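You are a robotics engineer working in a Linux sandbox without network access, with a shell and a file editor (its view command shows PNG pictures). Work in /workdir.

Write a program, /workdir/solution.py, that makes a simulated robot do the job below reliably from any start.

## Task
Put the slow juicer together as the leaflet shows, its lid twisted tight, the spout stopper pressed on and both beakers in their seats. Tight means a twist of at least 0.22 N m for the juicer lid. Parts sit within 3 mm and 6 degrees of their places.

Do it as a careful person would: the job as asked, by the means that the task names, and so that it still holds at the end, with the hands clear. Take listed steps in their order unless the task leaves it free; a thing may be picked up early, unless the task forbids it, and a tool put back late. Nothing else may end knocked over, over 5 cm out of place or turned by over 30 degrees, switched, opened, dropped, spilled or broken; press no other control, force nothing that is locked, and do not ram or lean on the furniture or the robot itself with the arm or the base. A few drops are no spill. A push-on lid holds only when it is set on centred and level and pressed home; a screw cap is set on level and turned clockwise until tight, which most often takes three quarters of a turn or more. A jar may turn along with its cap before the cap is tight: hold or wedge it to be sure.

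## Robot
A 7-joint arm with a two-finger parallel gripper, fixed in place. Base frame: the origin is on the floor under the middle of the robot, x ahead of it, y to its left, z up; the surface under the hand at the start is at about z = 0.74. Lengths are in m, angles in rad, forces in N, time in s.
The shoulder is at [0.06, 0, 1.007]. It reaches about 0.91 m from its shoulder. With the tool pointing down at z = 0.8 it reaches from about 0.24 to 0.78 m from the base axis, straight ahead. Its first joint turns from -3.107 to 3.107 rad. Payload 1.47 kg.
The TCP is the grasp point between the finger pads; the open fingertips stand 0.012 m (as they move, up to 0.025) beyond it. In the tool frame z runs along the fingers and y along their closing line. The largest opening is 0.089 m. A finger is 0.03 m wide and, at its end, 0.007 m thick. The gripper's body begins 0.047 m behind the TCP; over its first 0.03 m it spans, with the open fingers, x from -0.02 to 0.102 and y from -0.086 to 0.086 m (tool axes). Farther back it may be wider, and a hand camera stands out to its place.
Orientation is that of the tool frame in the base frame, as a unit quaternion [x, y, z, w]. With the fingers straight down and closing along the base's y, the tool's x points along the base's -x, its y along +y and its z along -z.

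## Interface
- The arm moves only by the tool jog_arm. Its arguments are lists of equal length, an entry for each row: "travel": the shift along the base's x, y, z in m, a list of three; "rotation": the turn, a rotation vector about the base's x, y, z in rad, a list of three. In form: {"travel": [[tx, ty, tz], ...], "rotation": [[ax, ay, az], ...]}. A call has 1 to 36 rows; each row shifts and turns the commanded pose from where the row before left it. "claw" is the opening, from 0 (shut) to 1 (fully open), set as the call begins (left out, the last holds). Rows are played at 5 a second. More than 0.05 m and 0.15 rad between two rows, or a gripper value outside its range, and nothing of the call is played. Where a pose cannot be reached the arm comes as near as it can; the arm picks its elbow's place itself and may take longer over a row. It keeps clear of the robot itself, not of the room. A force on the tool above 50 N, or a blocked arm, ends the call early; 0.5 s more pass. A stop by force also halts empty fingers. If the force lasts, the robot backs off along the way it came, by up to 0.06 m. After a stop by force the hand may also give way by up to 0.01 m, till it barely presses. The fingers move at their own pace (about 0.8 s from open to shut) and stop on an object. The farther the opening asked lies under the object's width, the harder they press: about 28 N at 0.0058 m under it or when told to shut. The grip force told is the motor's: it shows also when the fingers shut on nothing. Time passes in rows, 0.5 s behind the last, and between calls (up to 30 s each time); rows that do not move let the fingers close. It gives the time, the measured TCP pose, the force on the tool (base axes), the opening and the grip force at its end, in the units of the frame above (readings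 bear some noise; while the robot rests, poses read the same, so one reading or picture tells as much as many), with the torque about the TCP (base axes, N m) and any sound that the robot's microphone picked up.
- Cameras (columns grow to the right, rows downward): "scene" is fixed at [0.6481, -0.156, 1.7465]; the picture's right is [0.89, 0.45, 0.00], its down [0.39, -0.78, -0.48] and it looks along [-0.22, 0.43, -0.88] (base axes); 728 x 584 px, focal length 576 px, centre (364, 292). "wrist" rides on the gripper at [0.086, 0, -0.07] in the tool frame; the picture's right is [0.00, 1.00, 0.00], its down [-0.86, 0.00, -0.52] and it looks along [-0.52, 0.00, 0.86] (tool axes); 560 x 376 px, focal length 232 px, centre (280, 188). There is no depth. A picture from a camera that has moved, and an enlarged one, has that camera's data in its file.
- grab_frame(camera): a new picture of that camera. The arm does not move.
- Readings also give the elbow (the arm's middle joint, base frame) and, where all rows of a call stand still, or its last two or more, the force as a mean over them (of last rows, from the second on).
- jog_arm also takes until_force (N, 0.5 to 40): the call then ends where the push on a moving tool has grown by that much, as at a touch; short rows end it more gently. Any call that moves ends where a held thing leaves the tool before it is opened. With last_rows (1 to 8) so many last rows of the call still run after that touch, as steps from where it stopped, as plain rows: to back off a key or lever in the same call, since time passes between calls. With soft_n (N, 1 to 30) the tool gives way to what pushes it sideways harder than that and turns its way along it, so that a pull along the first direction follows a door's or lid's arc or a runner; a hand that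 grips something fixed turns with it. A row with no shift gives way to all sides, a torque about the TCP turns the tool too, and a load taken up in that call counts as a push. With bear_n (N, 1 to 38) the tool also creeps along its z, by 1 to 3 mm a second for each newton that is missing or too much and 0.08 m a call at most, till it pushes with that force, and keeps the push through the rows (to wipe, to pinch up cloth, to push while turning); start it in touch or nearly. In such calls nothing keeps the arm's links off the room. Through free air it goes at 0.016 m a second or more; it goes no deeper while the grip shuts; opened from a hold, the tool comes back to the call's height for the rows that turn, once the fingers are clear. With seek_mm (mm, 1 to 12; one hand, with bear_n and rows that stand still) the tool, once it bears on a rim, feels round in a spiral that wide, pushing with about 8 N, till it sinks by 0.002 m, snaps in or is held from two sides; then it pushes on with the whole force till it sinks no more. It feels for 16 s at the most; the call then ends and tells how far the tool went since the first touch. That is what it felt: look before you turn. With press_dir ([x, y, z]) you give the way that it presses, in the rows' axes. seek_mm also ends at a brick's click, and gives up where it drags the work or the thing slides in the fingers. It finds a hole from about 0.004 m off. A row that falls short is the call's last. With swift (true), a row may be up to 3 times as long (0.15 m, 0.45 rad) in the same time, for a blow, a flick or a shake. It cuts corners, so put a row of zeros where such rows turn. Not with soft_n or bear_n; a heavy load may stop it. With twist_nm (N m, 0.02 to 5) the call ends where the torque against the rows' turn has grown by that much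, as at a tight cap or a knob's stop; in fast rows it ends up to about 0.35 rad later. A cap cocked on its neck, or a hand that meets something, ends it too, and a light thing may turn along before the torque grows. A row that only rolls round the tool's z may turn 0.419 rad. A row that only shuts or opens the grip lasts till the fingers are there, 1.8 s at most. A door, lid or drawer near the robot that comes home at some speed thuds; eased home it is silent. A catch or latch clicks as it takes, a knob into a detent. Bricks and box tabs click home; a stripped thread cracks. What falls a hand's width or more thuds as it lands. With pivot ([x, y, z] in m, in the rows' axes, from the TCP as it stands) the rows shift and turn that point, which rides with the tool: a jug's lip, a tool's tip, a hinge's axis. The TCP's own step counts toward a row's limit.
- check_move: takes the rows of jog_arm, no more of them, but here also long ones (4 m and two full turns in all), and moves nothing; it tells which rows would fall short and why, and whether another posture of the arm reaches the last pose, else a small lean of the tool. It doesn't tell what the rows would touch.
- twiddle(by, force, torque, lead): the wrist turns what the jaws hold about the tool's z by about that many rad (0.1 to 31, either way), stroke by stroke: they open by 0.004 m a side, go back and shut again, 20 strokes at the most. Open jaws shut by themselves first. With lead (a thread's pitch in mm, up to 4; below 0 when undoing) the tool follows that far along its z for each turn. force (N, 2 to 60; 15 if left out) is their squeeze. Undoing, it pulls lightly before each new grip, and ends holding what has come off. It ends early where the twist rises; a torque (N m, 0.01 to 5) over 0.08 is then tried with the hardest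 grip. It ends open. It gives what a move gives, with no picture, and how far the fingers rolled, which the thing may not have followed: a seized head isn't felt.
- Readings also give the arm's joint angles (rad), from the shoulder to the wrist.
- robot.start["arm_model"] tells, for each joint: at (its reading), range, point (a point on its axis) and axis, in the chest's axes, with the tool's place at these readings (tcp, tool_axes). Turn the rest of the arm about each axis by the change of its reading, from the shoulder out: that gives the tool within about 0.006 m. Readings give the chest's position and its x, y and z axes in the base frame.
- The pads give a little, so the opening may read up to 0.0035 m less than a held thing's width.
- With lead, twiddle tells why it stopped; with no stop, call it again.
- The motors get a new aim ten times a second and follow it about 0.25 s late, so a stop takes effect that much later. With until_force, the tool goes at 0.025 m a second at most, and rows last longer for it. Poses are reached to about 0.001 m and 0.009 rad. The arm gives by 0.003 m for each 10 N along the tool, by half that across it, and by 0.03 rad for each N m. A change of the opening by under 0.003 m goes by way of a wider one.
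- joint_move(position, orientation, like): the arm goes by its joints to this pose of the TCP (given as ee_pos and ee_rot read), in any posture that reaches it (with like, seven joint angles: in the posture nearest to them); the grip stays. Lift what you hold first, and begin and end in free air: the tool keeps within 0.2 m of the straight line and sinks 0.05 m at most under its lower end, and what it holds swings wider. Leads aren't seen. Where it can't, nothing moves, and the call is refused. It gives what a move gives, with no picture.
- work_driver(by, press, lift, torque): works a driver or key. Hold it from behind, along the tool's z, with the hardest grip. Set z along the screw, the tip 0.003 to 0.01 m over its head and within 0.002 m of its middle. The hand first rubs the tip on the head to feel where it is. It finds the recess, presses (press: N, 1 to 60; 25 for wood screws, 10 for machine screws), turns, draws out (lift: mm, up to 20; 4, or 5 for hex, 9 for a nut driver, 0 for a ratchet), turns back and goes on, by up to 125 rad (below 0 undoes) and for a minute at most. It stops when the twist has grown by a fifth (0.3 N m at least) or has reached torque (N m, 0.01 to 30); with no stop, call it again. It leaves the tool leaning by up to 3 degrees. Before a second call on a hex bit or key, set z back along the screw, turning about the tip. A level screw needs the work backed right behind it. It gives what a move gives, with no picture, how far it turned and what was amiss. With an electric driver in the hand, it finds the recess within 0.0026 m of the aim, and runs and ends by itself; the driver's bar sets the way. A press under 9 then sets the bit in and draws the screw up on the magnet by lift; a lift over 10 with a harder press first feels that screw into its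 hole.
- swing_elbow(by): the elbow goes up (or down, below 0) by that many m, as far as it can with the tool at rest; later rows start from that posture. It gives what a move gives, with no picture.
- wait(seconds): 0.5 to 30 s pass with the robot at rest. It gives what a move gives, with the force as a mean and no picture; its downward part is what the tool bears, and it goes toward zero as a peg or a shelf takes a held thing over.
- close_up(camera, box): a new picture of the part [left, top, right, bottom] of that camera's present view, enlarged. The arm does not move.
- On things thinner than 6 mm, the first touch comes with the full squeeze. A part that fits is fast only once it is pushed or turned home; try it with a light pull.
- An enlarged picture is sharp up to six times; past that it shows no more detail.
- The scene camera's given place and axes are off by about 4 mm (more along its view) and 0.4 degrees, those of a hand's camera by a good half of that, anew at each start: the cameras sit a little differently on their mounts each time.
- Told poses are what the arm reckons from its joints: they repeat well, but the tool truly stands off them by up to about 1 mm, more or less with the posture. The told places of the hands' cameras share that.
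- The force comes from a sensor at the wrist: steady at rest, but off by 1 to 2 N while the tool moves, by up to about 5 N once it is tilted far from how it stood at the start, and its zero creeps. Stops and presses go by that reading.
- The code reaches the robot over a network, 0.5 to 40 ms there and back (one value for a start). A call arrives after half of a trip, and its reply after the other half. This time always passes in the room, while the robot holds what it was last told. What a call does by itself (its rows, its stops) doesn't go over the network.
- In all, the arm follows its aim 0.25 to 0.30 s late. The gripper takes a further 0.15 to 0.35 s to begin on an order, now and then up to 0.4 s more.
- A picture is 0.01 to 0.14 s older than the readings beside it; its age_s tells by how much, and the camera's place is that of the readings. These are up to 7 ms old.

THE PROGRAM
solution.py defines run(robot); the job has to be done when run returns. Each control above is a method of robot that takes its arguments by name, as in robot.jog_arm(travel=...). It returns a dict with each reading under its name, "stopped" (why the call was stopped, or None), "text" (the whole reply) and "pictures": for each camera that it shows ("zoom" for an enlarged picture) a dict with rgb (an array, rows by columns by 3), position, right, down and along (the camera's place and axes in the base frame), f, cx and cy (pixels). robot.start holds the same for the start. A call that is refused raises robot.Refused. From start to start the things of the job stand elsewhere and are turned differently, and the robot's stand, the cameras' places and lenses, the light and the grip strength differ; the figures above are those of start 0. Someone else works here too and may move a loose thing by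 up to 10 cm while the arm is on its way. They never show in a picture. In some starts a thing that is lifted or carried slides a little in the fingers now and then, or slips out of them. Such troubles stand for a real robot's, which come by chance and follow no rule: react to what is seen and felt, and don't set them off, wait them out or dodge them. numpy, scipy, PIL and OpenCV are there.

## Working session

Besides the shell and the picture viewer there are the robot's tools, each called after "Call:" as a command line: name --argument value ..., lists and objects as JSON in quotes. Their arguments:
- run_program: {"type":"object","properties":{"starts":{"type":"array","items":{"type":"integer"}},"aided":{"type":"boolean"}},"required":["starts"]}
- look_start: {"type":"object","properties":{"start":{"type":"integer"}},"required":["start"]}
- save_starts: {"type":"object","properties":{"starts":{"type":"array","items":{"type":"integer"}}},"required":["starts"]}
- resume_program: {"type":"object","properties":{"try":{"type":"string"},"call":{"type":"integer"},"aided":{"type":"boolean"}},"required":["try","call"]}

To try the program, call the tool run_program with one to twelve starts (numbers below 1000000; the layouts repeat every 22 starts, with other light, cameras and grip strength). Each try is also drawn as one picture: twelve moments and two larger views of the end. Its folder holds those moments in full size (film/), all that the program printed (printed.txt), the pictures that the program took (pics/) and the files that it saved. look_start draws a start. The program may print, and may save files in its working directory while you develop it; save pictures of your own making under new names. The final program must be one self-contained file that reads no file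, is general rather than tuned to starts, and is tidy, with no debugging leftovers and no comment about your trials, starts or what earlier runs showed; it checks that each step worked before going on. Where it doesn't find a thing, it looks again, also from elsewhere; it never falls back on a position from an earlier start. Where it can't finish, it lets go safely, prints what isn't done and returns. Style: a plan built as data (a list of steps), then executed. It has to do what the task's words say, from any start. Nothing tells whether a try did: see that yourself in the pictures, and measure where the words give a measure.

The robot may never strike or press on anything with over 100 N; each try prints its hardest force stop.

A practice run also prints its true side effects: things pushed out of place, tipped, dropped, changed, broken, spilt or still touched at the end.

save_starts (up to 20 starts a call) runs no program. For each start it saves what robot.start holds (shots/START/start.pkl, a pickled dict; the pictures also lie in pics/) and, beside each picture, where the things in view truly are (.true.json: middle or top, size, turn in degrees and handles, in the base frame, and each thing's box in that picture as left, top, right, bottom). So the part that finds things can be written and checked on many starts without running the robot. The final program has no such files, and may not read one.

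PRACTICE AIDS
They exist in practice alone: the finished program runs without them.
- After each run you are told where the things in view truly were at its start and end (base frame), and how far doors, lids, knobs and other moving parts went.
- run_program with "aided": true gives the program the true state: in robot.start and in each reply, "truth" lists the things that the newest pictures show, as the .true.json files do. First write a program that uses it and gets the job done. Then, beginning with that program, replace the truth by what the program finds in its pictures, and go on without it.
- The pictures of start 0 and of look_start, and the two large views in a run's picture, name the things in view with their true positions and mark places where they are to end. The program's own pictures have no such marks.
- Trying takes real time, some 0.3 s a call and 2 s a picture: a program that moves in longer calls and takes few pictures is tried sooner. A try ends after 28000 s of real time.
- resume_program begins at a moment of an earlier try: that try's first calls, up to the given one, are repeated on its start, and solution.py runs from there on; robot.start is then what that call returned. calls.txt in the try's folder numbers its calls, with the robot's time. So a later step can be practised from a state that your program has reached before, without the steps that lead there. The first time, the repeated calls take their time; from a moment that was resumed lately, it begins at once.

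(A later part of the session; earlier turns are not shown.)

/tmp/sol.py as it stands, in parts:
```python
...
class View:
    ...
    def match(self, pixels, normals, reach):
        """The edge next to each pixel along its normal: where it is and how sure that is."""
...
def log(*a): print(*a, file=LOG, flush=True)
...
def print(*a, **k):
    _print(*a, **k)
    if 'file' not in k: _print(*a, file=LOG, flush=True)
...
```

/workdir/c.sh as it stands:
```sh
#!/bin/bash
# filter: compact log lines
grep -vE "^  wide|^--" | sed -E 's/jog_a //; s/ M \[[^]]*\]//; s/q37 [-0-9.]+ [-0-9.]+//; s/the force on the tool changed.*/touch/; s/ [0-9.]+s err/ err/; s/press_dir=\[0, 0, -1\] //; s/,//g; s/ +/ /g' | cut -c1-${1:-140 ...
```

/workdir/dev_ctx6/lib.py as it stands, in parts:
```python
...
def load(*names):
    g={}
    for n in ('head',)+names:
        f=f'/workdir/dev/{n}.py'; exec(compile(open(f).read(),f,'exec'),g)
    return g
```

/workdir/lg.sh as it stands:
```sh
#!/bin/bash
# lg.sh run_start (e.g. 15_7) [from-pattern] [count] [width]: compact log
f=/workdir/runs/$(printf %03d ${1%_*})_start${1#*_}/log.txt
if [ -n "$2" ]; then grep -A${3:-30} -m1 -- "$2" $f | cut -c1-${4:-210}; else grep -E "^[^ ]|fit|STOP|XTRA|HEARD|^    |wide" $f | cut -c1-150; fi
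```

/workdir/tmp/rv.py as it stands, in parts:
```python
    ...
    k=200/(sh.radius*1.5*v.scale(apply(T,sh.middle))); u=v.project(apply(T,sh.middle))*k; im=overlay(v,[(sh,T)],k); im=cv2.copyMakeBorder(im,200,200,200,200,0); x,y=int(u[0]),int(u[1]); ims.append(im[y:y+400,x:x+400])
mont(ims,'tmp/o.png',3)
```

Call:
run_program --starts '[28,29,30,31,32,33,34,44]' --aided true

```text
start 28: the program ran to its end; ended at 895 s after 453 calls; force stops 0; side effects: none; picture: runs/022_start28/film.png
truly, at the start (base frame, m): juicer base middle [0.481, 0.433, 0.815], turned -56.0 degrees; juice beaker middle [0.076, 0.775, 0.78], turned 53.0 degrees; pulp beaker middle [0.69, -0.046, 0.78], turned -147.0 degrees; juice sieve middle [0.427, 0.141, 0.755], turned 96.0 degrees; juicer bowl middle [0.281, 0.717, 0.767], turned 121.0 degrees; pulp gate middle [0.396, 0.26, 0.762], turned -47.0 degrees; sealing ring middle [0.747, 0.21, 0.746], turned -168.0 degrees; wiper cage middle [0.668, 0.298, 0.773], turned 130.0 degrees; strainer basket middle [0.566, 0.183, 0.781], turned -16.0 degrees; juicer auger middle [0.708, 0.132, 0.782], turned -68.0 degrees; feed hopper middle [0.113, 0.599, 0.76], turned -41.0 degrees; food pusher middle [0.613, 0.081, 0.783], turned 168.0 degrees; spout stopper middle [0.279, 0.301, 0.75], turned -87.0 degrees; juicer lid middle [0.221, 0.418, 0.79], turned -135.0 degrees; small drying stand middle [0.396, 0.26, 0.746], turned -47.0 degrees
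truly, at the end (base frame, m): juicer base middle [0.481, 0.434, 0.815], turned -56.0 degrees; juice beaker middle [0.541, 0.346, 0.793], turned 56.0 degrees; pulp beaker middle [0.422, 0.522, 0.793], turned -38.0 degrees; juice sieve middle [0.541, 0.346, 0.83], turned 176.0 degrees; juicer bowl middle [0.482, 0.432, 0.882], turned -57.0 degrees; pulp gate middle [0.434, 0.507, 0.877], turned 33.0 degrees; wiper cage middle [0.481, 0.434, 0.893], turned 93.0 degrees; strainer basket middle [0.481, 0.434, 0.901], turned 16.0 degrees; juicer auger middle [0.48, 0.434, 0.916], turned -26.0 degrees; feed hopper middle [-0.072, 0.631, 0.76], turned -168.0 degrees; food pusher middle [0.613, 0.081, 0.783], turned 168.0 degrees; spout stopper middle [0.527, 0.362, 0.881], turned -24.0 degrees; juicer lid middle [0.481, 0.434, 0.952], turned 22.0 degrees; small drying stand middle [0.395, 0.26, 0.746], turned -47.0 degrees
set in cage: dropped on purpose
set in auger: dropped on purpose
set in hopper: dropped on purpose
set in hopper: there is no free place for the hopper
set in hopper: there is no free place for the hopper
set in hopper: the hopper cannot be brought to its seat in this grasp
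set in hopper: there is no free place for the hopper
set in hopper: the hopper cannot be brought to its seat in this grasp
set in hopper: there is no free place for the hopper
set in hopper: the hopper cannot be brought to its seat in this grasp
stand clear of the juicer: there is no free place for the hopper
Not done: set in hopper; set in pusher
real 1220

start 29: the program ran to its end; ended at 2046 s after 896 calls; force stops 0; side effects: none; picture: runs/022_start29/film.png
truly, at the start (base frame, m): juicer base middle [0.476, 0.505, 0.815], turned -44.0 degrees; juice beaker middle [0.262, 0.669, 0.78], turned -105.0 degrees; pulp beaker middle [0.747, 0.074, 0.78], turned -21.0 degrees; juice sieve middle [0.275, 0.475, 0.755], turned -147.0 degrees; juicer bowl middle [0.203, 0.81, 0.767], turned 60.0 degrees; pulp gate middle [0.361, 0.41, 0.762], turned -27.0 degrees; sealing ring middle [0.378, 0.279, 0.746], turned -14.0 degrees; wiper cage middle [0.697, 0.325, 0.773], turned -69.0 degrees; strainer basket middle [0.619, 0.208, 0.781], turned 115.0 degrees; juicer auger middle [0.489, 0.177, 0.782], turned -130.0 degrees; feed hopper middle [0.028, 0.669, 0.76], turned 28.0 degrees; food pusher middle [0.446, 0.249, 0.783], turned -165.0 degrees; spout stopper middle [0.519, 0.254, 0.75], turned 147.0 degrees; juicer lid middle [0.165, 0.568, 0.79], turned -49.0 degrees; small drying stand middle [0.361, 0.41, 0.746], turned -27.0 degrees
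truly, at the end (base frame, m): juicer base middle [0.476, 0.505, 0.815], turned -44.0 degrees; juice beaker middle [0.553, 0.433, 0.793], turned -69.0 degrees; pulp beaker middle [0.399, 0.579, 0.793], turned -35.0 degrees; juice sieve middle [0.554, 0.433, 0.83], turned 139.0 degrees; juicer bowl middle [0.477, 0.504, 0.882], turned -45.0 degrees; pulp gate middle [0.414, 0.567, 0.877], turned 46.0 degrees; sealing ring middle [0.476, 0.506, 0.866], turned 32.0 degrees; wiper cage middle [0.475, 0.507, 0.893], turned -41.0 degrees; strainer basket middle [0.482, 0.197, 0.775], turned -125.0 degrees; juicer auger middle [0.493, 0.154, 0.773], turned -19.0 degrees; feed hopper middle [0.476, 0.505, 1.008], turned 42.0 degrees; food pusher middle [0.477, 0.505, 1.004], turned -139.0 degrees; spout stopper middle [0.545, 0.428, 0.828], turned 129.0 degrees; juicer lid middle [0.476, 0.505, 0.952], turned 119.0 degrees; small drying stand middle [0.361, 0.41, 0.746], turned -27.0 degrees
set in juice beaker: dropped on purpose
press on stopper: dropped on purpose
press on stopper: there is no way to grasp the stopper
press on stopper: there is no way to grasp the stopper
press on stopper: there is no way to grasp the stopper
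press on stopper: there is no way to grasp the stopper
press on stopper: there is no way to grasp the stopper
press on stopper: there is no way to grasp the stopper
press on stopper: there is no way to grasp the stopper
GAVE UP stopper
set in auger: dropped on purpose
set in auger: something is in the way
set in auger: the fingers met something on their way round the auger
set in auger: something is in the way
set in auger: the fingers met something on their way round the auger
set in auger: something is in the way
set in auger: the fingers met something on their way round the auger
set in auger: there is no way to grasp the auger
GAVE UP auger
set in pusher: dropped on purpose
The juicer is put together.
real 2310

start 30: the program ran to its end; ended at 3362 s after 1218 calls; force stops 0; side effects: juicer hopper on the floor; picture: runs/022_start30/film.png
truly, at the start (base frame, m): juicer base middle [0.41, 0.539, 0.815], turned -47.0 degrees; juice beaker middle [0.166, 0.796, 0.78], turned -135.0 degrees; pulp beaker middle [0.669, 0.133, 0.78], turned 27.0 degrees; juice sieve middle [0.237, 0.515, 0.755], turned 112.0 degrees; juicer bowl middle [0.296, 0.756, 0.767], turned 48.0 degrees; pulp gate middle [0.266, 0.381, 0.762], turned -30.0 degrees; sealing ring middle [0.384, 0.268, 0.746], turned 171.0 degrees; wiper cage middle [0.632, 0.433, 0.773], turned -124.0 degrees; strainer basket middle [0.556, 0.332, 0.781], turned 31.0 degrees; juicer auger middle [0.481, 0.207, 0.782], turned 18.0 degrees; feed hopper middle [0.027, 0.777, 0.76], turned -32.0 degrees; food pusher middle [0.706, 0.307, 0.783], turned -34.0 degrees; spout stopper middle [0.356, 0.441, 0.75], turned 110.0 degrees; juicer lid middle [0.141, 0.611, 0.79], turned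 35.0 degrees
truly, at the end (base frame, m): juicer base middle [0.41, 0.539, 0.815], turned -47.0 degrees; juice beaker middle [0.482, 0.461, 0.793], turned -123.0 degrees; pulp beaker middle [0.338, 0.617, 0.793], turned 130.0 degrees; juice sieve middle [0.482, 0.461, 0.83], turned -125.0 degrees; juicer bowl middle [0.411, 0.538, 0.882], turned -48.0 degrees; pulp gate middle [0.352, 0.604, 0.877], turned 42.0 degrees; wiper cage middle [0.41, 0.539, 0.893], turned 129.0 degrees; strainer basket middle [0.41, 0.539, 0.901], turned 42.0 degrees; juicer auger middle [0.408, 0.538, 0.916], turned 73.0 degrees; food pusher middle [0.706, 0.307, 0.783], turned -34.0 degrees; spout stopper middle [0.466, 0.475, 0.881], turned 92.0 degrees; juicer lid middle [0.41, 0.539, 0.952], turned -172.0 degrees; small drying stand middle [0.266, 0.381, 0.746], turned -30.0 degrees
set in ring: dropped on purpose
set in cage: dropped on purpose
set in auger: dropped on purpose
set in hopper: dropped on purpose
set in hopper: there is no way to grasp the hopper
set in hopper: there is no way to grasp the hopper
set in hopper: there is no way to grasp the hopper
set in hopper: there is no way to grasp the hopper
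set in hopper: there is no way to grasp the hopper
set in hopper: there is no way to grasp the hopper
set in hopper: there is no way to grasp the hopper
Not done: set in hopper; set in pusher
real 3861

start 31: the program ran to its end; ended at 1132 s after 335 calls; force stops 0; side effects: none; picture: runs/022_start31/film.png
truly, at the start (base frame, m): juicer base middle [0.485, 0.333, 0.815], turned -45.0 degrees; juice beaker middle [0.157, 0.75, 0.78], turned 19.0 degrees; pulp beaker middle [0.776, 0.077, 0.78], turned 99.0 degrees; juice sieve middle [0.315, 0.289, 0.755], turned 101.0 degrees; juicer bowl middle [0.311, 0.636, 0.767], turned -57.0 degrees; pulp gate middle [0.424, 0.125, 0.762], turned -35.0 degrees; sealing ring middle [0.601, 0.053, 0.746], turned 96.0 degrees; wiper cage middle [0.646, 0.167, 0.773], turned 131.0 degrees; strainer basket middle [0.801, 0.237, 0.781], turned -178.0 degrees; juicer auger middle [0.54, -0.001, 0.782], turned 43.0 degrees; feed hopper middle [0.052, 0.649, 0.76], turned -115.0 degrees; food pusher middle [0.483, 0.173, 0.783], turned 33.0 degrees; spout stopper middle [0.684, 0.29, 0.75], turned 83.0 degrees; juicer lid middle [0.216, 0.435, 0.79], turned -64.0 degrees; small drying stand middle [0.424, 0.125, 0.746], turned -35.0 degrees
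truly, at the end (base frame, m): juicer base middle [0.485, 0.333, 0.815], turned -45.0 degrees; juice beaker middle [0.56, 0.258, 0.793], turned 33.0 degrees; pulp beaker middle [0.412, 0.41, 0.793], turned 94.0 degrees; juice sieve middle [0.56, 0.258, 0.83], turned 11.0 degrees; juicer bowl middle [0.583, 0.498, 0.797], turned -57.0 degrees; pulp gate middle [0.424, 0.125, 0.762], turned -35.0 degrees; sealing ring middle [0.601, 0.053, 0.746], turned 96.0 degrees; wiper cage middle [0.646, 0.167, 0.773], turned 131.0 degrees; strainer basket middle [0.801, 0.237, 0.781], turned -178.0 degrees; juicer auger middle [0.54, -0.001, 0.782], turned 43.0 degrees; feed hopper middle [0.052, 0.649, 0.76], turned -115.0 degrees; food pusher middle [0.483, 0.173, 0.783], turned 33.0 degrees; spout stopper middle [0.684, 0.29, 0.75], turned 83.0 degrees; juicer lid middle [0.216, 0.435, 0.79], turned -64.0 degrees
set in bowl: dropped on purpose
set in bowl: there is no way to grasp the bowl
set in bowl: there is no way to grasp the bowl
set in bowl: there is no way to grasp the bowl
set in bowl: there is no way to grasp the bowl
set in bowl: there is no way to grasp the bowl
set in bowl: there is no way to grasp the bowl
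set in bowl: there is no way to grasp the bowl
Not done: set in bowl; press on stopper; set in gate; set in ring; set in cage; set in basket; set in auger; set in lid; tighten lid; set in hopper; set in pusher
real 1635

start 32: the program ran to its end; ended at 755 s after 268 calls; force stops 0; side effects: none; picture: runs/022_start32/film.png
truly, at the start (base frame, m): juicer base middle [0.541, 0.483, 0.815], turned 150.0 degrees; juice beaker middle [0.103, 0.683, 0.78], turned -162.0 degrees; pulp beaker middle [0.799, 0.067, 0.78], turned 67.0 degrees; juice sieve middle [0.324, 0.422, 0.755], turned 34.0 degrees; juicer bowl middle [0.197, 0.815, 0.767], turned -28.0 degrees; pulp gate middle [0.451, 0.333, 0.762], turned -53.0 degrees; sealing ring middle [0.398, 0.302, 0.746], turned -143.0 degrees; wiper cage middle [0.81, 0.329, 0.773], turned -40.0 degrees; strainer basket middle [0.691, 0.208, 0.781], turned -21.0 degrees; juicer auger middle [0.525, 0.255, 0.782], turned -146.0 degrees; feed hopper middle [0.202, 0.557, 0.76], turned 35.0 degrees; food pusher middle [0.582, 0.132, 0.783], turned 129.0 degrees; spout stopper middle [0.415, 0.409, 0.75], turned -121.0 degrees; juicer lid middle [0.328, 0.611, 0.79], turned -43.0 degrees; small drying stand middle [0.451, 0.333, 0.746], turned -53.0 degrees
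truly, at the end (base frame, m): juicer base middle [0.541, 0.483, 0.815], turned 150.0 degrees; juice beaker middle [0.449, 0.537, 0.793], turned 124.0 degrees; pulp beaker middle [0.634, 0.431, 0.793], turned 38.0 degrees; juice sieve middle [0.448, 0.539, 0.83], turned -27.0 degrees; juicer bowl middle [0.363, 0.504, 0.775], turned 72.0 degrees; pulp gate middle [0.451, 0.333, 0.762], turned -53.0 degrees; sealing ring middle [0.398, 0.302, 0.746], turned -143.0 degrees; wiper cage middle [0.81, 0.329, 0.773], turned -40.0 degrees; strainer basket middle [0.691, 0.208, 0.781], turned -21.0 degrees; juicer auger middle [0.525, 0.255, 0.782], turned -146.0 degrees; feed hopper middle [0.202, 0.557, 0.76], turned 35.0 degrees; food pusher middle [0.582, 0.132, 0.783], turned 129.0 degrees; spout stopper middle [0.415, 0.409, 0.75], turned -121.0 degrees; juicer lid middle [0.328, 0.611, 0.79], turned -43.0 degrees; small drying stand middle [0.451, 0.333, 0.746], turned -53.0 degrees
set in bowl: dropped on purpose
set in bowl: there is no way to grasp the bowl
set in bowl: there is no way to grasp the bowl
set in bowl: there is no way to grasp the bowl
set in bowl: there is no way to grasp the bowl
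set in bowl: there is no way to grasp the bowl
set in bowl: there is no way to grasp the bowl
set in bowl: there is no way to grasp the bowl
Not done: set in bowl; press on stopper; set in gate; set in ring; set in cage; set in basket; set in auger; set in lid; tighten lid; set in hopper; set in pusher
real 1229

start 33: the program ran to its end; ended at 7158 s after 2752 calls; force stops 0; side effects: none; picture: runs/022_start33/film.png
truly, at the start (base frame, m): juicer base middle [0.482, 0.344, 0.815], turned -38.0 degrees; juice beaker middle [0.015, 0.641, 0.78], turned 140.0 degrees; pulp beaker middle [0.727, -0.005, 0.78], turned 127.0 degrees; juice sieve middle [0.309, 0.31, 0.755], turned -154.0 degrees; juicer bowl middle [0.324, 0.596, 0.767], turned -60.0 degrees; pulp gate middle [0.479, 0.174, 0.762], turned -57.0 degrees; sealing ring middle [0.346, 0.201, 0.746], turned -50.0 degrees; wiper cage middle [0.763, 0.303, 0.773], turned -34.0 degrees; strainer basket middle [0.61, 0.075, 0.781], turned -67.0 degrees; juicer auger middle [0.836, 0.184, 0.782], turned -28.0 degrees; feed hopper middle [0.066, 0.527, 0.76], turned -73.0 degrees; food pusher middle [0.451, 0.096, 0.783], turned -33.0 degrees; spout stopper middle [0.186, 0.311, 0.75], turned 128.0 degrees; juicer lid middle [0.213, 0.427, 0.79], turned -60.0 degrees; small drying stand middle [0.479, 0.174, 0.746], turned -57.0 degrees
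truly, at the end (base frame, m): juicer base middle [0.482, 0.344, 0.815], turned -38.0 degrees; juice beaker middle [0.565, 0.279, 0.793], turned 5.0 degrees; pulp beaker middle [0.399, 0.41, 0.793], turned -39.0 degrees; juice sieve middle [0.564, 0.28, 0.83], turned 124.0 degrees; juicer bowl middle [0.226, 0.602, 0.767], turned -8.0 degrees; pulp gate middle [0.479, 0.174, 0.762], turned -57.0 degrees; sealing ring middle [0.346, 0.201, 0.746], turned -50.0 degrees; wiper cage middle [0.763, 0.303, 0.773], turned -34.0 degrees; strainer basket middle [0.61, 0.075, 0.781], turned -67.0 degrees; juicer auger middle [0.836, 0.184, 0.782], turned -28.0 degrees; feed hopper middle [0.074, 0.518, 0.76], turned -72.0 degrees; food pusher middle [0.451, 0.096, 0.783], turned -33.0 degrees; spout stopper middle [0.186, 0.311, 0.75], turned 128.0 degrees; juicer lid middle [0.213, 0.427, 0.79], turned -60.0 degrees
set in pulp beaker: dropped on purpose
set in pulp beaker: the pulp beaker is nowhere to be seen
set in pulp beaker: the pulp beaker is nowhere to be seen
set in juice beaker: dropped on purpose
set in bowl: dropped on purpose
set in bowl: the bowl could not be picked up for its seat
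set in bowl: the bowl does not go into its seat
set in bowl: the bowl does not go into its seat
set in bowl: the bowl does not go into its seat
set in bowl: the bowl does not go into its seat
set in bowl: the bowl does not go into its seat
set in bowl: the bowl does not go into its seat
Not done: set in bowl; press on stopper; set in gate; set in ring; set in cage; set in basket; set in auger; set in lid; tighten lid; set in hopper; set in pusher
real 7081

start 34: the program ran to its end; ended at 497 s after 186 calls; force stops 0; side effects: none; picture: runs/022_start34/film.png
truly, at the start (base frame, m): juicer base middle [0.374, 0.429, 0.815], turned -44.0 degrees; juice beaker middle [0.093, 0.678, 0.78], turned -129.0 degrees; pulp beaker middle [0.701, 0.183, 0.78], turned 105.0 degrees; juice sieve middle [0.201, 0.411, 0.755], turned 64.0 degrees; juicer bowl middle [0.286, 0.742, 0.767], turned 134.0 degrees; pulp gate middle [0.383, 0.241, 0.762], turned -42.0 degrees; sealing ring middle [0.284, 0.246, 0.746], turned -134.0 degrees; wiper cage middle [0.56, 0.287, 0.773], turned 50.0 degrees; strainer basket middle [0.457, 0.177, 0.781], turned -137.0 degrees; juicer auger middle [0.691, 0.008, 0.782], turned -137.0 degrees; feed hopper middle [0.099, 0.492, 0.76], turned -33.0 degrees; food pusher middle [0.571, 0.071, 0.783], turned 15.0 degrees; spout stopper middle [0.491, 0.458, 0.75], turned -30.0 degrees; juicer lid middle [0.191, 0.615, 0.79], turned -46.0 degrees; small drying stand middle [0.383, 0.241, 0.746], turned -42.0 degrees; slow juicer leaflet middle [0.604, 0.567, 0.873], turned -48.0 degrees
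truly, at the end (base frame, m): juicer base middle [0.374, 0.429, 0.815], turned -44.0 degrees; juice beaker middle [0.366, 0.591, 0.773], turned 110.0 degrees; pulp beaker middle [0.298, 0.502, 0.793], turned -123.0 degrees; juice sieve middle [0.201, 0.411, 0.755], turned 64.0 degrees; juicer bowl middle [0.286, 0.742, 0.767], turned 134.0 degrees; pulp gate middle [0.383, 0.241, 0.762], turned -42.0 degrees; sealing ring middle [0.284, 0.246, 0.746], turned -134.0 degrees; wiper cage middle [0.56, 0.287, 0.773], turned 50.0 degrees; strainer basket middle [0.457, 0.177, 0.781], turned -137.0 degrees; juicer auger middle [0.691, 0.008, 0.782], turned -137.0 degrees; feed hopper middle [0.099, 0.492, 0.76], turned -33.0 degrees; food pusher middle [0.571, 0.071, 0.783], turned 15.0 degrees; spout stopper middle [0.491, 0.458, 0.75], turned -30.0 degrees; juicer lid middle [0.191, 0.615, 0.79], turned -46.0 degrees; small drying stand middle [0.383, 0.241, 0.746], turned -42.0 degrees; slow juicer leaflet middle [0.604, 0.567, 0.873], turned -48.0 degrees
set in juice beaker: dropped on purpose
set in juice beaker: there is no way to grasp the juice beaker
set in juice beaker: there is no way to grasp the juice beaker
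set in juice beaker: there is no way to grasp the juice beaker
set in juice beaker: there is no way to grasp the juice beaker
set in juice beaker: there is no way to grasp the juice beaker
set in juice beaker: there is no way to grasp the juice beaker
set in juice beaker: there is no way to grasp the juice beaker
Not done: set in juice beaker; set in sieve; set in bowl; press on stopper; set in gate; set in ring; set in cage; set in basket; set in auger; set in lid; tighten lid; set in hopper; set in pusher
real 738

start 44: the program ran to its end; ended at 7594 s after 2448 calls; force stops 0; side effects: none; picture: runs/022_start44/film.png
truly, at the start (base frame, m): juicer base middle [0.408, 0.485, 0.815], turned 143.0 degrees; juice beaker middle [0.076, 0.801, 0.78], turned -113.0 degrees; pulp beaker middle [0.691, 0.026, 0.78], turned -23.0 degrees; juice sieve middle [0.2, 0.359, 0.755], turned 164.0 degrees; juicer bowl middle [0.272, 0.785, 0.767], turned 44.0 degrees; pulp gate middle [0.32, 0.373, 0.762], turned -12.0 degrees; sealing ring middle [0.337, 0.286, 0.746], turned 58.0 degrees; wiper cage middle [0.63, 0.34, 0.773], turned 34.0 degrees; strainer basket middle [0.574, 0.198, 0.781], turned -15.0 degrees; juicer auger middle [0.803, 0.219, 0.782], turned 117.0 degrees; feed hopper middle [-0.01, 0.704, 0.76], turned -136.0 degrees; food pusher middle [0.449, 0.234, 0.783], turned -171.0 degrees; spout stopper middle [0.339, 0.215, 0.75], turned 170.0 degrees; juicer lid middle [0.127, 0.552, 0.79], turned 50.0 degrees; small drying stand middle [0.32, 0.373, 0.746], turned -12.0 degrees
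truly, at the end (base frame, m): juicer base middle [0.408, 0.485, 0.815], turned 143.0 degrees; juice beaker middle [0.323, 0.55, 0.793], turned 150.0 degrees; pulp beaker middle [0.491, 0.422, 0.793], turned -46.0 degrees; juice sieve middle [0.323, 0.551, 0.83], turned -159.0 degrees; juicer bowl middle [0.405, 0.487, 0.882], turned 142.0 degrees; pulp gate middle [0.262, 0.494, 0.742], turned -139.0 degrees; wiper cage middle [0.407, 0.486, 0.893], turned 54.0 degrees; strainer basket middle [0.407, 0.486, 0.901], turned 23.0 degrees; juicer auger middle [0.407, 0.484, 0.916], turned 154.0 degrees; feed hopper middle [1.015, 0.397, 0.771], turned 33.0 degrees; food pusher middle [0.449, 0.234, 0.783], turned -171.0 degrees; spout stopper middle [0.34, 0.538, 0.881], turned 128.0 degrees; juicer lid middle [0.407, 0.486, 0.952], turned -161.0 degrees; small drying stand middle [0.32, 0.373, 0.746], turned -12.0 degrees
press on stopper: dropped on purpose
set in gate: dropped on purpose
set in gate: there is no way to grasp the gate
set in gate: there is no way to grasp the gate
set in gate: there is no way to grasp the gate
set in gate: there is no way to grasp the gate
set in gate: there is no way to grasp the gate
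set in gate: there is no way to grasp the gate
set in gate: there is no way to grasp the gate
GAVE UP gate
set in hopper: dropped on purpose
set in hopper: there is no way to grasp the hopper
set in hopper: there is no way to grasp the hopper
set in hopper: there is no way to grasp the hopper
set in hopper: there is no way to grasp the hopper
set in hopper: there is no way to grasp the hopper
set in hopper: there is no way to grasp the hopper
set in hopper: there is no way to grasp the hopper
Not done: set in hopper; set in pusher
real 8152
```

```bash
cd /workdir; for s in 28 29 30 31 32 33 34 44; do echo "--- $s"; grep -E "DROP|  any|^==|^set|^press" runs/022_start$s/log.txt | awk '/DROPPED/{c=0; p=1} /^==/{if(p) print "   ", $0; p=0} p&&c<7{print; c++}' | cut -c1-130; done
```

```text
--- 28
DROPPED cage 10 of 12
set in cage: dropped on purpose
  any112 cage merit 1.75 at [475. 438. 190.] tilt 37.2 53s err [-0.8 -0.4 -0.3] true tilt 37
    == 12 set in basket call 303 561.2 723
DROPPED auger 1 of 17
set in auger: dropped on purpose
  any137 auger merit 1.82 at [697. 129.  42.] tilt 0.0 35s err [ 0.5 -0.2  0.1] true tilt 0
    == 14 set in lid call 376 695.1 904
DROPPED hopper 3 of 20
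set in hopper: dropped on purpose
  any159 hopper merit 1.52 at [-73. 632.  20.] tilt 180.0 46s err [-0.5  0.6  0. ] true tilt 180
set in hopper: there is no free place for the hopper
set in hopper: there is no free place for the hopper
set in hopper: the hopper cannot be brought to its seat in this grasp
set in hopper: there is no free place for the hopper
    == 18 stand clear of the juicer call 449 852.3 1179
--- 29
DROPPED juice beaker 17 of 19
set in juice beaker: dropped on purpose
  any046 juice beaker merit 1.64 at [520. 408.  57.] tilt 7.4 23s err [ 0.4 -0.7  0.3] true tilt 8
    == 6 set in sieve call 115 230.4 246
DROPPED stopper 14 of 17
press on stopper: dropped on purpose
  any076 stopper merit 0.79 at [546. 424. 101.] tilt 35.8 26s err [ 1.5 -4.2 12.8] true tilt 90
  any077 stopper merit 1.51 at [546. 426.  89.] tilt 91.0 14s err [ 0.6 -1.7  0.5] true tilt 90
press on stopper: there is no way to grasp the stopper
  any078 stopper merit 0.88 at [543. 421. 103.] tilt 33.2 28s err [-1.6 -6.5 15.4] true tilt 90
  any079 stopper merit 1.05 at [546. 427.  90.] tilt 164.5 14s err [ 1.3 -1.1  2.1] true tilt 90
    == 9 set in gate call 344 844.0 1073
DROPPED auger 14 of 17
set in auger: dropped on purpose
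  any130 auger merit 1.25 at [468. 510. 198.] tilt 72.6 14s err [-0.8 -4.3 -3.1] true tilt 68
  any132 auger merit 1.65 at [470. 512. 201.] tilt 68.0 11s err [ 0.6 -2.3 -0.2] true tilt 68
  any137 auger merit 1.54 at [578. 224.  51.] tilt 19.8 16s err [-0.2 -0.8  0. ] true tilt 19
set in auger: something is in the way
set in auger: the fingers met something on their way round the auger
    == 14 set in lid call 748 1714.3 1964
DROPPED pusher 8 of 16
set in pusher: dropped on purpose
  any202 pusher merit 1.49 at [450. 312.  18.] tilt 84.0 28s err [-0.1 -1.6 -0.5] true tilt 84
  any207 pusher merit 1.58 at [557. 239.  43.] tilt 0.0 20s err [ 0.3 -1.6  0. ] true tilt 0
    == 18 stand clear of the juicer call 895 2043.4 2308
--- 30
DROPPED ring 6 of 14
set in ring: dropped on purpose
  any097 ring merit 1.92 at [408. 321.   6.] tilt 0.0 45s err [-2.  -0.1  0. ] true tilt 0
    == 11 set in cage call 253 468.7 586
DROPPED cage 8 of 17
set in cage: dropped on purpose
  any111 cage merit 0.62 at [412. 542. 140.] tilt 8.6 9s err [-326.6  170.2  107.3] true tilt 180
  any112 cage merit 0.46 at [408. 538. 193.] tilt 0.1 8s err [-331.2  165.6  160.1] true tilt 180
  any113 cage merit 1.58 at [736. 372.  33.] tilt 180.0 82s err [-2.6  0.   0. ] true tilt 180
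  any119 cage merit 1.61 at [666. 154.  47.] tilt 90.0 64s err [-1.9 -0.2 -0.1] true tilt 90
  any128 cage merit 1.74 at [665. 154.  33.] tilt 0.0 69s err [-1.8  0.9  0. ] true tilt 0
    == 12 set in basket call 389 836.8 1148
DROPPED auger 3 of 17
set in auger: dropped on purpose
  any149 auger merit 1.95 at [484. 208.  42.] tilt 0.0 16s err [-1.5 -0.3  0.1] true tilt 0
    == 14 set in lid call 466 971.8 1297
DROPPED hopper 4 of 23
set in hopper: dropped on purpose
  any175 hopper merit 0.75 at [446. 800.  47.] tilt 95.6 17s err [868.3 843.9 766.7] true tilt 0
  any176 hopper merit 0.93 at [442. 797.  61.] tilt 96.1 13s err [864.3 840.9 780.9] true tilt 0
  any177 hopper merit 0.50 at [259. 370.  31.] tilt 63.0 24s err [681.4 414.4 751. ] true tilt 0
  any178 hopper nothing at [ 47. 525. 780.]
  any179 hopper merit 0.84 at [407. 537. 255.] tilt 9.2 28s err [829.2 581.4 975.5] true tilt 0
    == 18 stand clear of the juicer call 1217 3347.4 3855
--- 31
DROPPED bowl 11 of 17
set in bowl: dropped on purpose
  any065 bowl merit 0.70 at [515. 421. 146.] tilt 118.9 17s err [-67.7 -77.2  88.7] true tilt 46
  any066 bowl merit 0.57 at [561. 480. 125.] tilt 130.0 39s err [-21.9 -18.3  68.4] true tilt 46
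  any067 bowl merit 0.69 at [584. 496.  61.] tilt 93.8 59s err [ 1.4 -1.6  3.6] true tilt 46
  any068 bowl merit 0.72 at [590. 508.  61.] tilt 84.2 65s err [ 6.8 10.2  3.8] true tilt 46
  any069 bowl merit 0.69 at [581. 496.  55.] tilt 94.3 76s err [-1.7 -1.6 -1.6] true tilt 46
    == 18 stand clear of the juicer call 334 1096.8 1620
--- 32
DROPPED bowl 28 of 29
set in bowl: dropped on purpose
  any074 bowl merit 0.70 at [436. 477. 126.] tilt 56.6 40s err [ 73.  -27.5  91.1] true tilt 172
  any075 bowl merit 0.37 at [538. 485. 152.] tilt 0.6 53s err [175.1 -18.6 117. ] true tilt 172
  any076 bowl merit 1.60 at [360. 503.  34.] tilt 171.8 78s err [-2.6 -1.  -0.5] true tilt 172
set in bowl: there is no way to grasp the bowl
  any077 bowl merit 1.90 at [360. 503.  34.] tilt 172.1 72s err [-2.5 -1.  -0.7] true tilt 172
    == 18 stand clear of the juicer call 267 719.4 1215
--- 33
DROPPED pulp beaker 13 of 24
set in pulp beaker: dropped on purpose
  any041 pulp beaker nothing at [275. 131. 774.]
  any042 pulp beaker merit 0.53 at [579. 279.  71.] tilt 138.6 16s err [-5.4 10.5 13.6] true tilt 0
  any043 pulp beaker merit 0.23 at [150. 182.  47.] tilt 110.2 23s err [-434.3  -86.8   -9.5] true tilt 0
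  any044 pulp beaker merit 0.75 at [586. 279.  71.] tilt 153.0 12s err [ 2.1 10.  14. ] true tilt 0
  any045 pulp beaker merit 0.62 at [576. 261.  79.] tilt 148.4 21s err [-8.  -8.3 22.2] true tilt 0
    == 5 set in juice beaker call 1249 3440.2 3589
DROPPED juice beaker 3 of 23
set in juice beaker: dropped on purpose
  any155 juice beaker merit 1.60 at [-73. 712.  34.] tilt 87.0 28s err [ 1.  -1.2  0.8] true tilt 88
  any160 juice beaker merit 1.54 at [735. -34.  34.] tilt 87.0 25s err [ 0.5 -0.2  0.8] true tilt 88
  any165 juice beaker merit 2.03 at [734. -33.  40.] tilt 0.0 24s err [1.  0.1 0. ] true tilt 0
    == 6 set in sieve call 1366 3722.1 3835
DROPPED bowl 16 of 17
set in bowl: dropped on purpose
  any186 bowl merit 0.97 at [466. 336. 173.] tilt 25.3 8s err [ 4.7 -2.   4. ] true tilt 37
  any187 bowl merit 0.72 at [483. 343. 163.] tilt 0.6 8s err [22.4  4.6 -5.9] true tilt 37
  any188 bowl nothing at [484. 343. 780.]
  any189 bowl nothing at [306.  87. 768.]
  any190 bowl nothing at [374.  20. 768.]
    == 18 stand clear of the juicer call 2743 7134.1 7053
--- 34
DROPPED juice beaker 11 of 25
set in juice beaker: dropped on purpose
  any050 juice beaker merit 1.54 at [366. 591.  34.] tilt 87.0 26s err [ 0.3 -0.4  0.8] true tilt 88
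set in juice beaker: there is no way to grasp the juice beaker
  any051 juice beaker merit 1.48 at [367. 591.  34.] tilt 87.0 25s err [ 0.7 -0.3  0.8] true tilt 88
set in juice beaker: there is no way to grasp the juice beaker
  any052 juice beaker merit 1.49 at [367. 591.  34.] tilt 87.0 45s err [ 0.6 -0.4  0.8] true tilt 88
    == 18 stand clear of the juicer call 185 464.8 724
--- 44
DROPPED stopper 21 of 25
press on stopper: dropped on purpose
  any079 stopper merit 0.32 at [339. 536. 141.] tilt 2.0 14s err [ 37.   66.2 130.7] true tilt 0
  any080 stopper merit 0.95 at [301. 469.  14.] tilt 58.0 19s err [-0.9 -0.7  3.9] true tilt 0
  any081 stopper merit 1.82 at [302. 469.  10.] tilt 0.0 14s err [-0.3 -0.7  0. ] true tilt 0
  any086 stopper merit 2.10 at [657.  60.  10.] tilt 0.0 29s err [-0.3 -0.7  0. ] true tilt 0
    == 9 set in gate call 271 532.4 631
DROPPED gate 10 of 25
set in gate: dropped on purpose
  any098 gate merit 1.45 at [261. 500.  17.] tilt 25.4 38s err [-0.6  6.1 15.1] true tilt 90
  any100 gate merit 1.49 at [262. 493.   2.] tilt 90.0 20s err [ 0.4 -0.7  0. ] true tilt 90
set in gate: there is no way to grasp the gate
  any101 gate merit 1.45 at [262. 493.   2.] tilt 90.0 41s err [ 0.1 -1.1  0. ] true tilt 90
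set in gate: there is no way to grasp the gate
    == 10 set in ring call 397 901.5 1167
DROPPED hopper 20 of 22
set in hopper: dropped on purpose
  any157 hopper merit 0.74 at [458. 499. 286.] tilt 90.2 16s err [-556.6  102.1  254.5] true tilt 63
  any158 hopper merit 0.74 at [476. 519. 273.] tilt 51.5 28s err [-539.4  121.7  242.1] true tilt 63
  any159 hopper merit 0.58 at [431. 734.  48.] tilt 82.0 33s err [-583.6  336.7   17.1] true tilt 63
  any160 hopper merit 0.83 at [746. 502.  48.] tilt 100.0 21s err [-269.3  105.    16.8] true tilt 63
  any161 hopper merit 0.00 at [772. 533.  63.] tilt 143.7 9s err [-243.3  136.3   31.8] true tilt 63
    == 18 stand clear of the juicer call 2447 7576.3 8140
```

```bash
cd /workdir && python - <<'EOF'
import glob,re,pickle,numpy as np
# when did a thing's true place jump without the hand having it?
for f in sorted(glob.glob('runs/01[679]_start*')+glob.glob('runs/02[012]_start*')):
    L=open(f+'/log.txt').read().split('\n'); step=''; last={}; handled=set(); call=''
    for l in L:
        if l.startswith('=='): step=' '.join(l.split()[1:]).split(' call')[0]
        if 'claw=0.00' in l: handled.add(step.split(' ',3)[-1])
        m=re.match(r'  (fit|wide)(\d+)',l)
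        if not m: continue
        try: t=pickle.load(open(f+f'/{m[1]}{int(m[2]):03d}.pkl','rb'))['truth']
        except Exception: continue
        for n,e in t.items():
            c=np.array(e['centre'])
            if n in last and n not in handled and np.linalg.norm(c-last[n][0])>0.015 and (n=='base' or c[2]<0.8) and abs(c[2]-last[n][0][2])<0.002:
                print(f[5:],n,'moved %.0f'%(np.linalg.norm(c-last[n][0])*1e3),'between',last[n][1],'and',step,m[0])
            last[n]=(c,step+m[0])
EOF
```

```text
016_start3 bowl moved 31 between 6 set in bowl  fit64 and 6 set in bowl   fit65
017_start6 basket moved 64 between 4 set in juice beaker  fit52 and 5 set in sieve   fit53
017_start8 hopper moved 69 between 15 set in hopper  fit115 and 15 set in hopper   fit116
017_start9 base moved 86 between 1 measure base  fit15 and 1 measure base   fit16
019_start18 base moved 70 between 1 measure base  fit14 and 1 measure base   fit15
019_start19 pulp beaker moved 57 between 3 set in pulp beaker  fit95 and 3 set in pulp beaker   fit96
019_start7 base moved 64 between 1 measure base  fit15 and 1 measure base   fit16Traceback (most recent call last):
  File "<stdin>", line 4, in <module>
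FileNotFoundError: [Errno 2] No such file or directory: 'runs/020_start11/log.txt'
```

```bash
cd /workdir && python - <<'EOF'
import glob,re,pickle,numpy as np
for f in sorted(glob.glob('runs/02[12]_start*')):
    L=open(f+'/log.txt').read().split('\n'); step=''; last={}; handled=set(); call=''
    for l in L:
        if l.startswith('=='): step=' '.join(l.split()[1:]).split(' call')[0]
        if 'claw=0.00' in l: handled.add(step.split(' ',3)[-1])
        m=re.match(r'  (fit|wide)(\d+)',l)
        if not m: continue
        try: t=pickle.load(open(f+f'/{m[1]}{int(m[2]):03d}.pkl','rb'))['truth']
        except Exception: continue
        for n,e in t.items():
            c=np.array(e['centre'])
            if n in last and n not in handled and np.linalg.norm(c-last[n][0])>0.015 and (n=='base' or c[2]<0.8) and abs(c[2]-last[n][0][2])<0.002:
                print(f[5:],n,'moved %.0f'%(np.linalg.norm(c-last[n][0])*1e3),'between',last[n][1],'and',step,m[0])
            last[n]=(c,step+m[0])
EOF
./lg.sh 17_6 "fit52" 14 | ./c.sh 150; grep -h "fit.* basket" runs/017_start6/log.txt | head -3 | ./c.sh; grep -h "fit.* sieve" runs/017_start6/log.txt | head -3 | ./c.sh
```

```text
021_start16 base moved 74 between 2 measure base  fit15 and 2 measure base   fit16
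021_start22 bowl moved 55 between 7 set in bowl  fit73 and 7 set in bowl   fit74
021_start24 base moved 77 between 2 measure base  fit15 and 2 measure base   fit16
022_start30 sieve moved 83 between 6 set in sieve  fit54 and 6 set in sieve   fit55
022_start32 juice beaker moved 81 between 5 set in juice beaker  fit45 and 5 set in juice beaker   fit46
022_start34 pulp beaker moved 89 between 4 set in pulp beaker  fit36 and 4 set in pulp beaker   fit37
022_start44 bowl moved 67 between 7 set in bowl  fit65 and 7 set in bowl   fit66
 fit52 juice beaker 0.73 d [-0.2 -0.3 0.1] [0.1 -0.1 -0.0] at [540.9 344.4 13.2] err [-0.0 -0.6 0.2] tilt 0/0.1
 seated [-0.18 -0.27 0.12] lean 0.1 share 0.73
== 5 set in sieve call 87 147.7 188
 #88 t=152.5 n=15 claw=0.82 [426.3 140.5 889.2] F [-0.1 -0.1 -0.1] gap 72.4 0.0 
 fit53 sieve 0.82 d [0.4 1.1 0.1] [0.0 0.0 0.0] at [426.9 140.5 0.1] err [-0.1 -0.5 0.6] tilt 0/0.0
 #91 t=155.4 n=6 [427.5 141.9 807.5] F [-0.1 0.0 0.5] gap 72.4 0.1 
 fit54 sieve 0.83 d [0.4 0.2 0.1] [0.0 0.0 0.0] at [427.3 140.7 0.2] err [0.3 -0.3 0.7] tilt 0/0.0
 #94 t=157.4 n=1 [427.1 142.1 798.8] F [0.1 0.0 0.3] gap 72.4 0.0 
 #95 t=158.8 n=4 until_force=5 [427.0 141.6 784.2] F [0.0 -0.2 0.0] gap 72.4 0.0 
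 #96 t=160.7 n=1 claw=0.00 [427.1 141.6 784.5] F [-0.2 0.2 0.0] gap 58.3 27.6 
 #97 t=162.0 n=4 [426.6 141.7 829.5] F [-0.1 -0.1 -0.5] gap 58.3 27.9 
 #98 t=166.7 n=18 [541.6 345.6 960.3] F [0.0 0.0 0.0] gap 58.3 27.8 
 fit55 sieve 0.74 d [-0.0 -0.1 -0.6] [0.0 0.0 -0.0] at [541.3 344.4 177.0] err [0.3 -0.5 1.5] tilt 0/0.3
 fit56 base 0.71 d [0.0 -0.0 0.1] [0.0 -0.0 0.0] at [481.0 432.5 0.1] err [-0.0 -0.4 0.1] tilt 0/0.1 yaw -56.0/-55.9
 #101 t=172.8 n=5 until_force=8 [540.8 344.6 881.5] F [-0.1 0.2 -0.3] gap 58.3 27.4 
 fit32 basket 0.73 d [-1.0 0.0 -0.7] [0.0 0.0 0.0] at [565.5 181.4 -0.7] err [-0.5 -1.6 -0.7] tilt 0/0.0
 fit109 basket 0.15 d [10.9 8.8 -0.0] [0.0 0.0 0.0] at [576.5 190.3 -0.0] err [-45.5 -24.7 -0.0] tilt 0/0.0
 fit110 basket 0.70 d [-3.3 0.8 0.0] [0.0 0.0 0.0] at [621.0 214.3 0.0] err [-1.0 -0.7 0.0] tilt 0/0.0
 fit23 sieve 0.77 d [0.6 -4.6 -0.5] [0.0 0.0 0.0] at [426.4 139.4 -0.5] err [-0.6 -1.6 -0.0] tilt 0/0.0
 fit53 sieve 0.82 d [0.4 1.1 0.1] [0.0 0.0 0.0] at [426.9 140.5 0.1] err [-0.1 -0.5 0.6] tilt 0/0.0
 fit54 sieve 0.83 d [0.4 0.2 0.1] [0.0 0.0 0.0] at [427.3 140.7 0.2] err [0.3 -0.3 0.7] tilt 0/0.0
```

```bash
cd /workdir && ls runs/022_start34/film | head -20; python - <<'EOF'
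import cv2,glob,numpy as np
ims=[]
for s in (29,31,32,33,34,44):
    f=sorted(glob.glob(f'runs/022_start{s}/film/*'))
    f=[x for x in f if 'end' in x] or f
    im=cv2.imread(f[-1]); print(f[-1],im.shape); im=cv2.resize(im,(640,int(640*im.shape[0]/im.shape[1]))); cv2.putText(im,str(s),(5,40),0,1,(0,0,255),2); ims.append(im)
cv2.imwrite('tmp/o.png',np.vstack([np.hstack(ims[:3]),np.hstack(ims[3:])]))
EOF
```

```text
00_0s.png
01_21s.png
02_37s.png
03_66s.png
04_86s.png
05_108s.png
06_128s.png
07_161s.png
08_238s.png
09_338s.png
10_411s.png
11_497s.png
runs/022_start29/film/11_2046s.png (400, 640, 3)
runs/022_start31/film/11_1132s.png (400, 640, 3)
runs/022_start32/film/11_755s.png (400, 640, 3)
runs/022_start33/film/11_7158s.png (400, 640, 3)
runs/022_start34/film/11_497s.png (400, 640, 3)
runs/022_start44/film/11_7594s.png (400, 640, 3)
```

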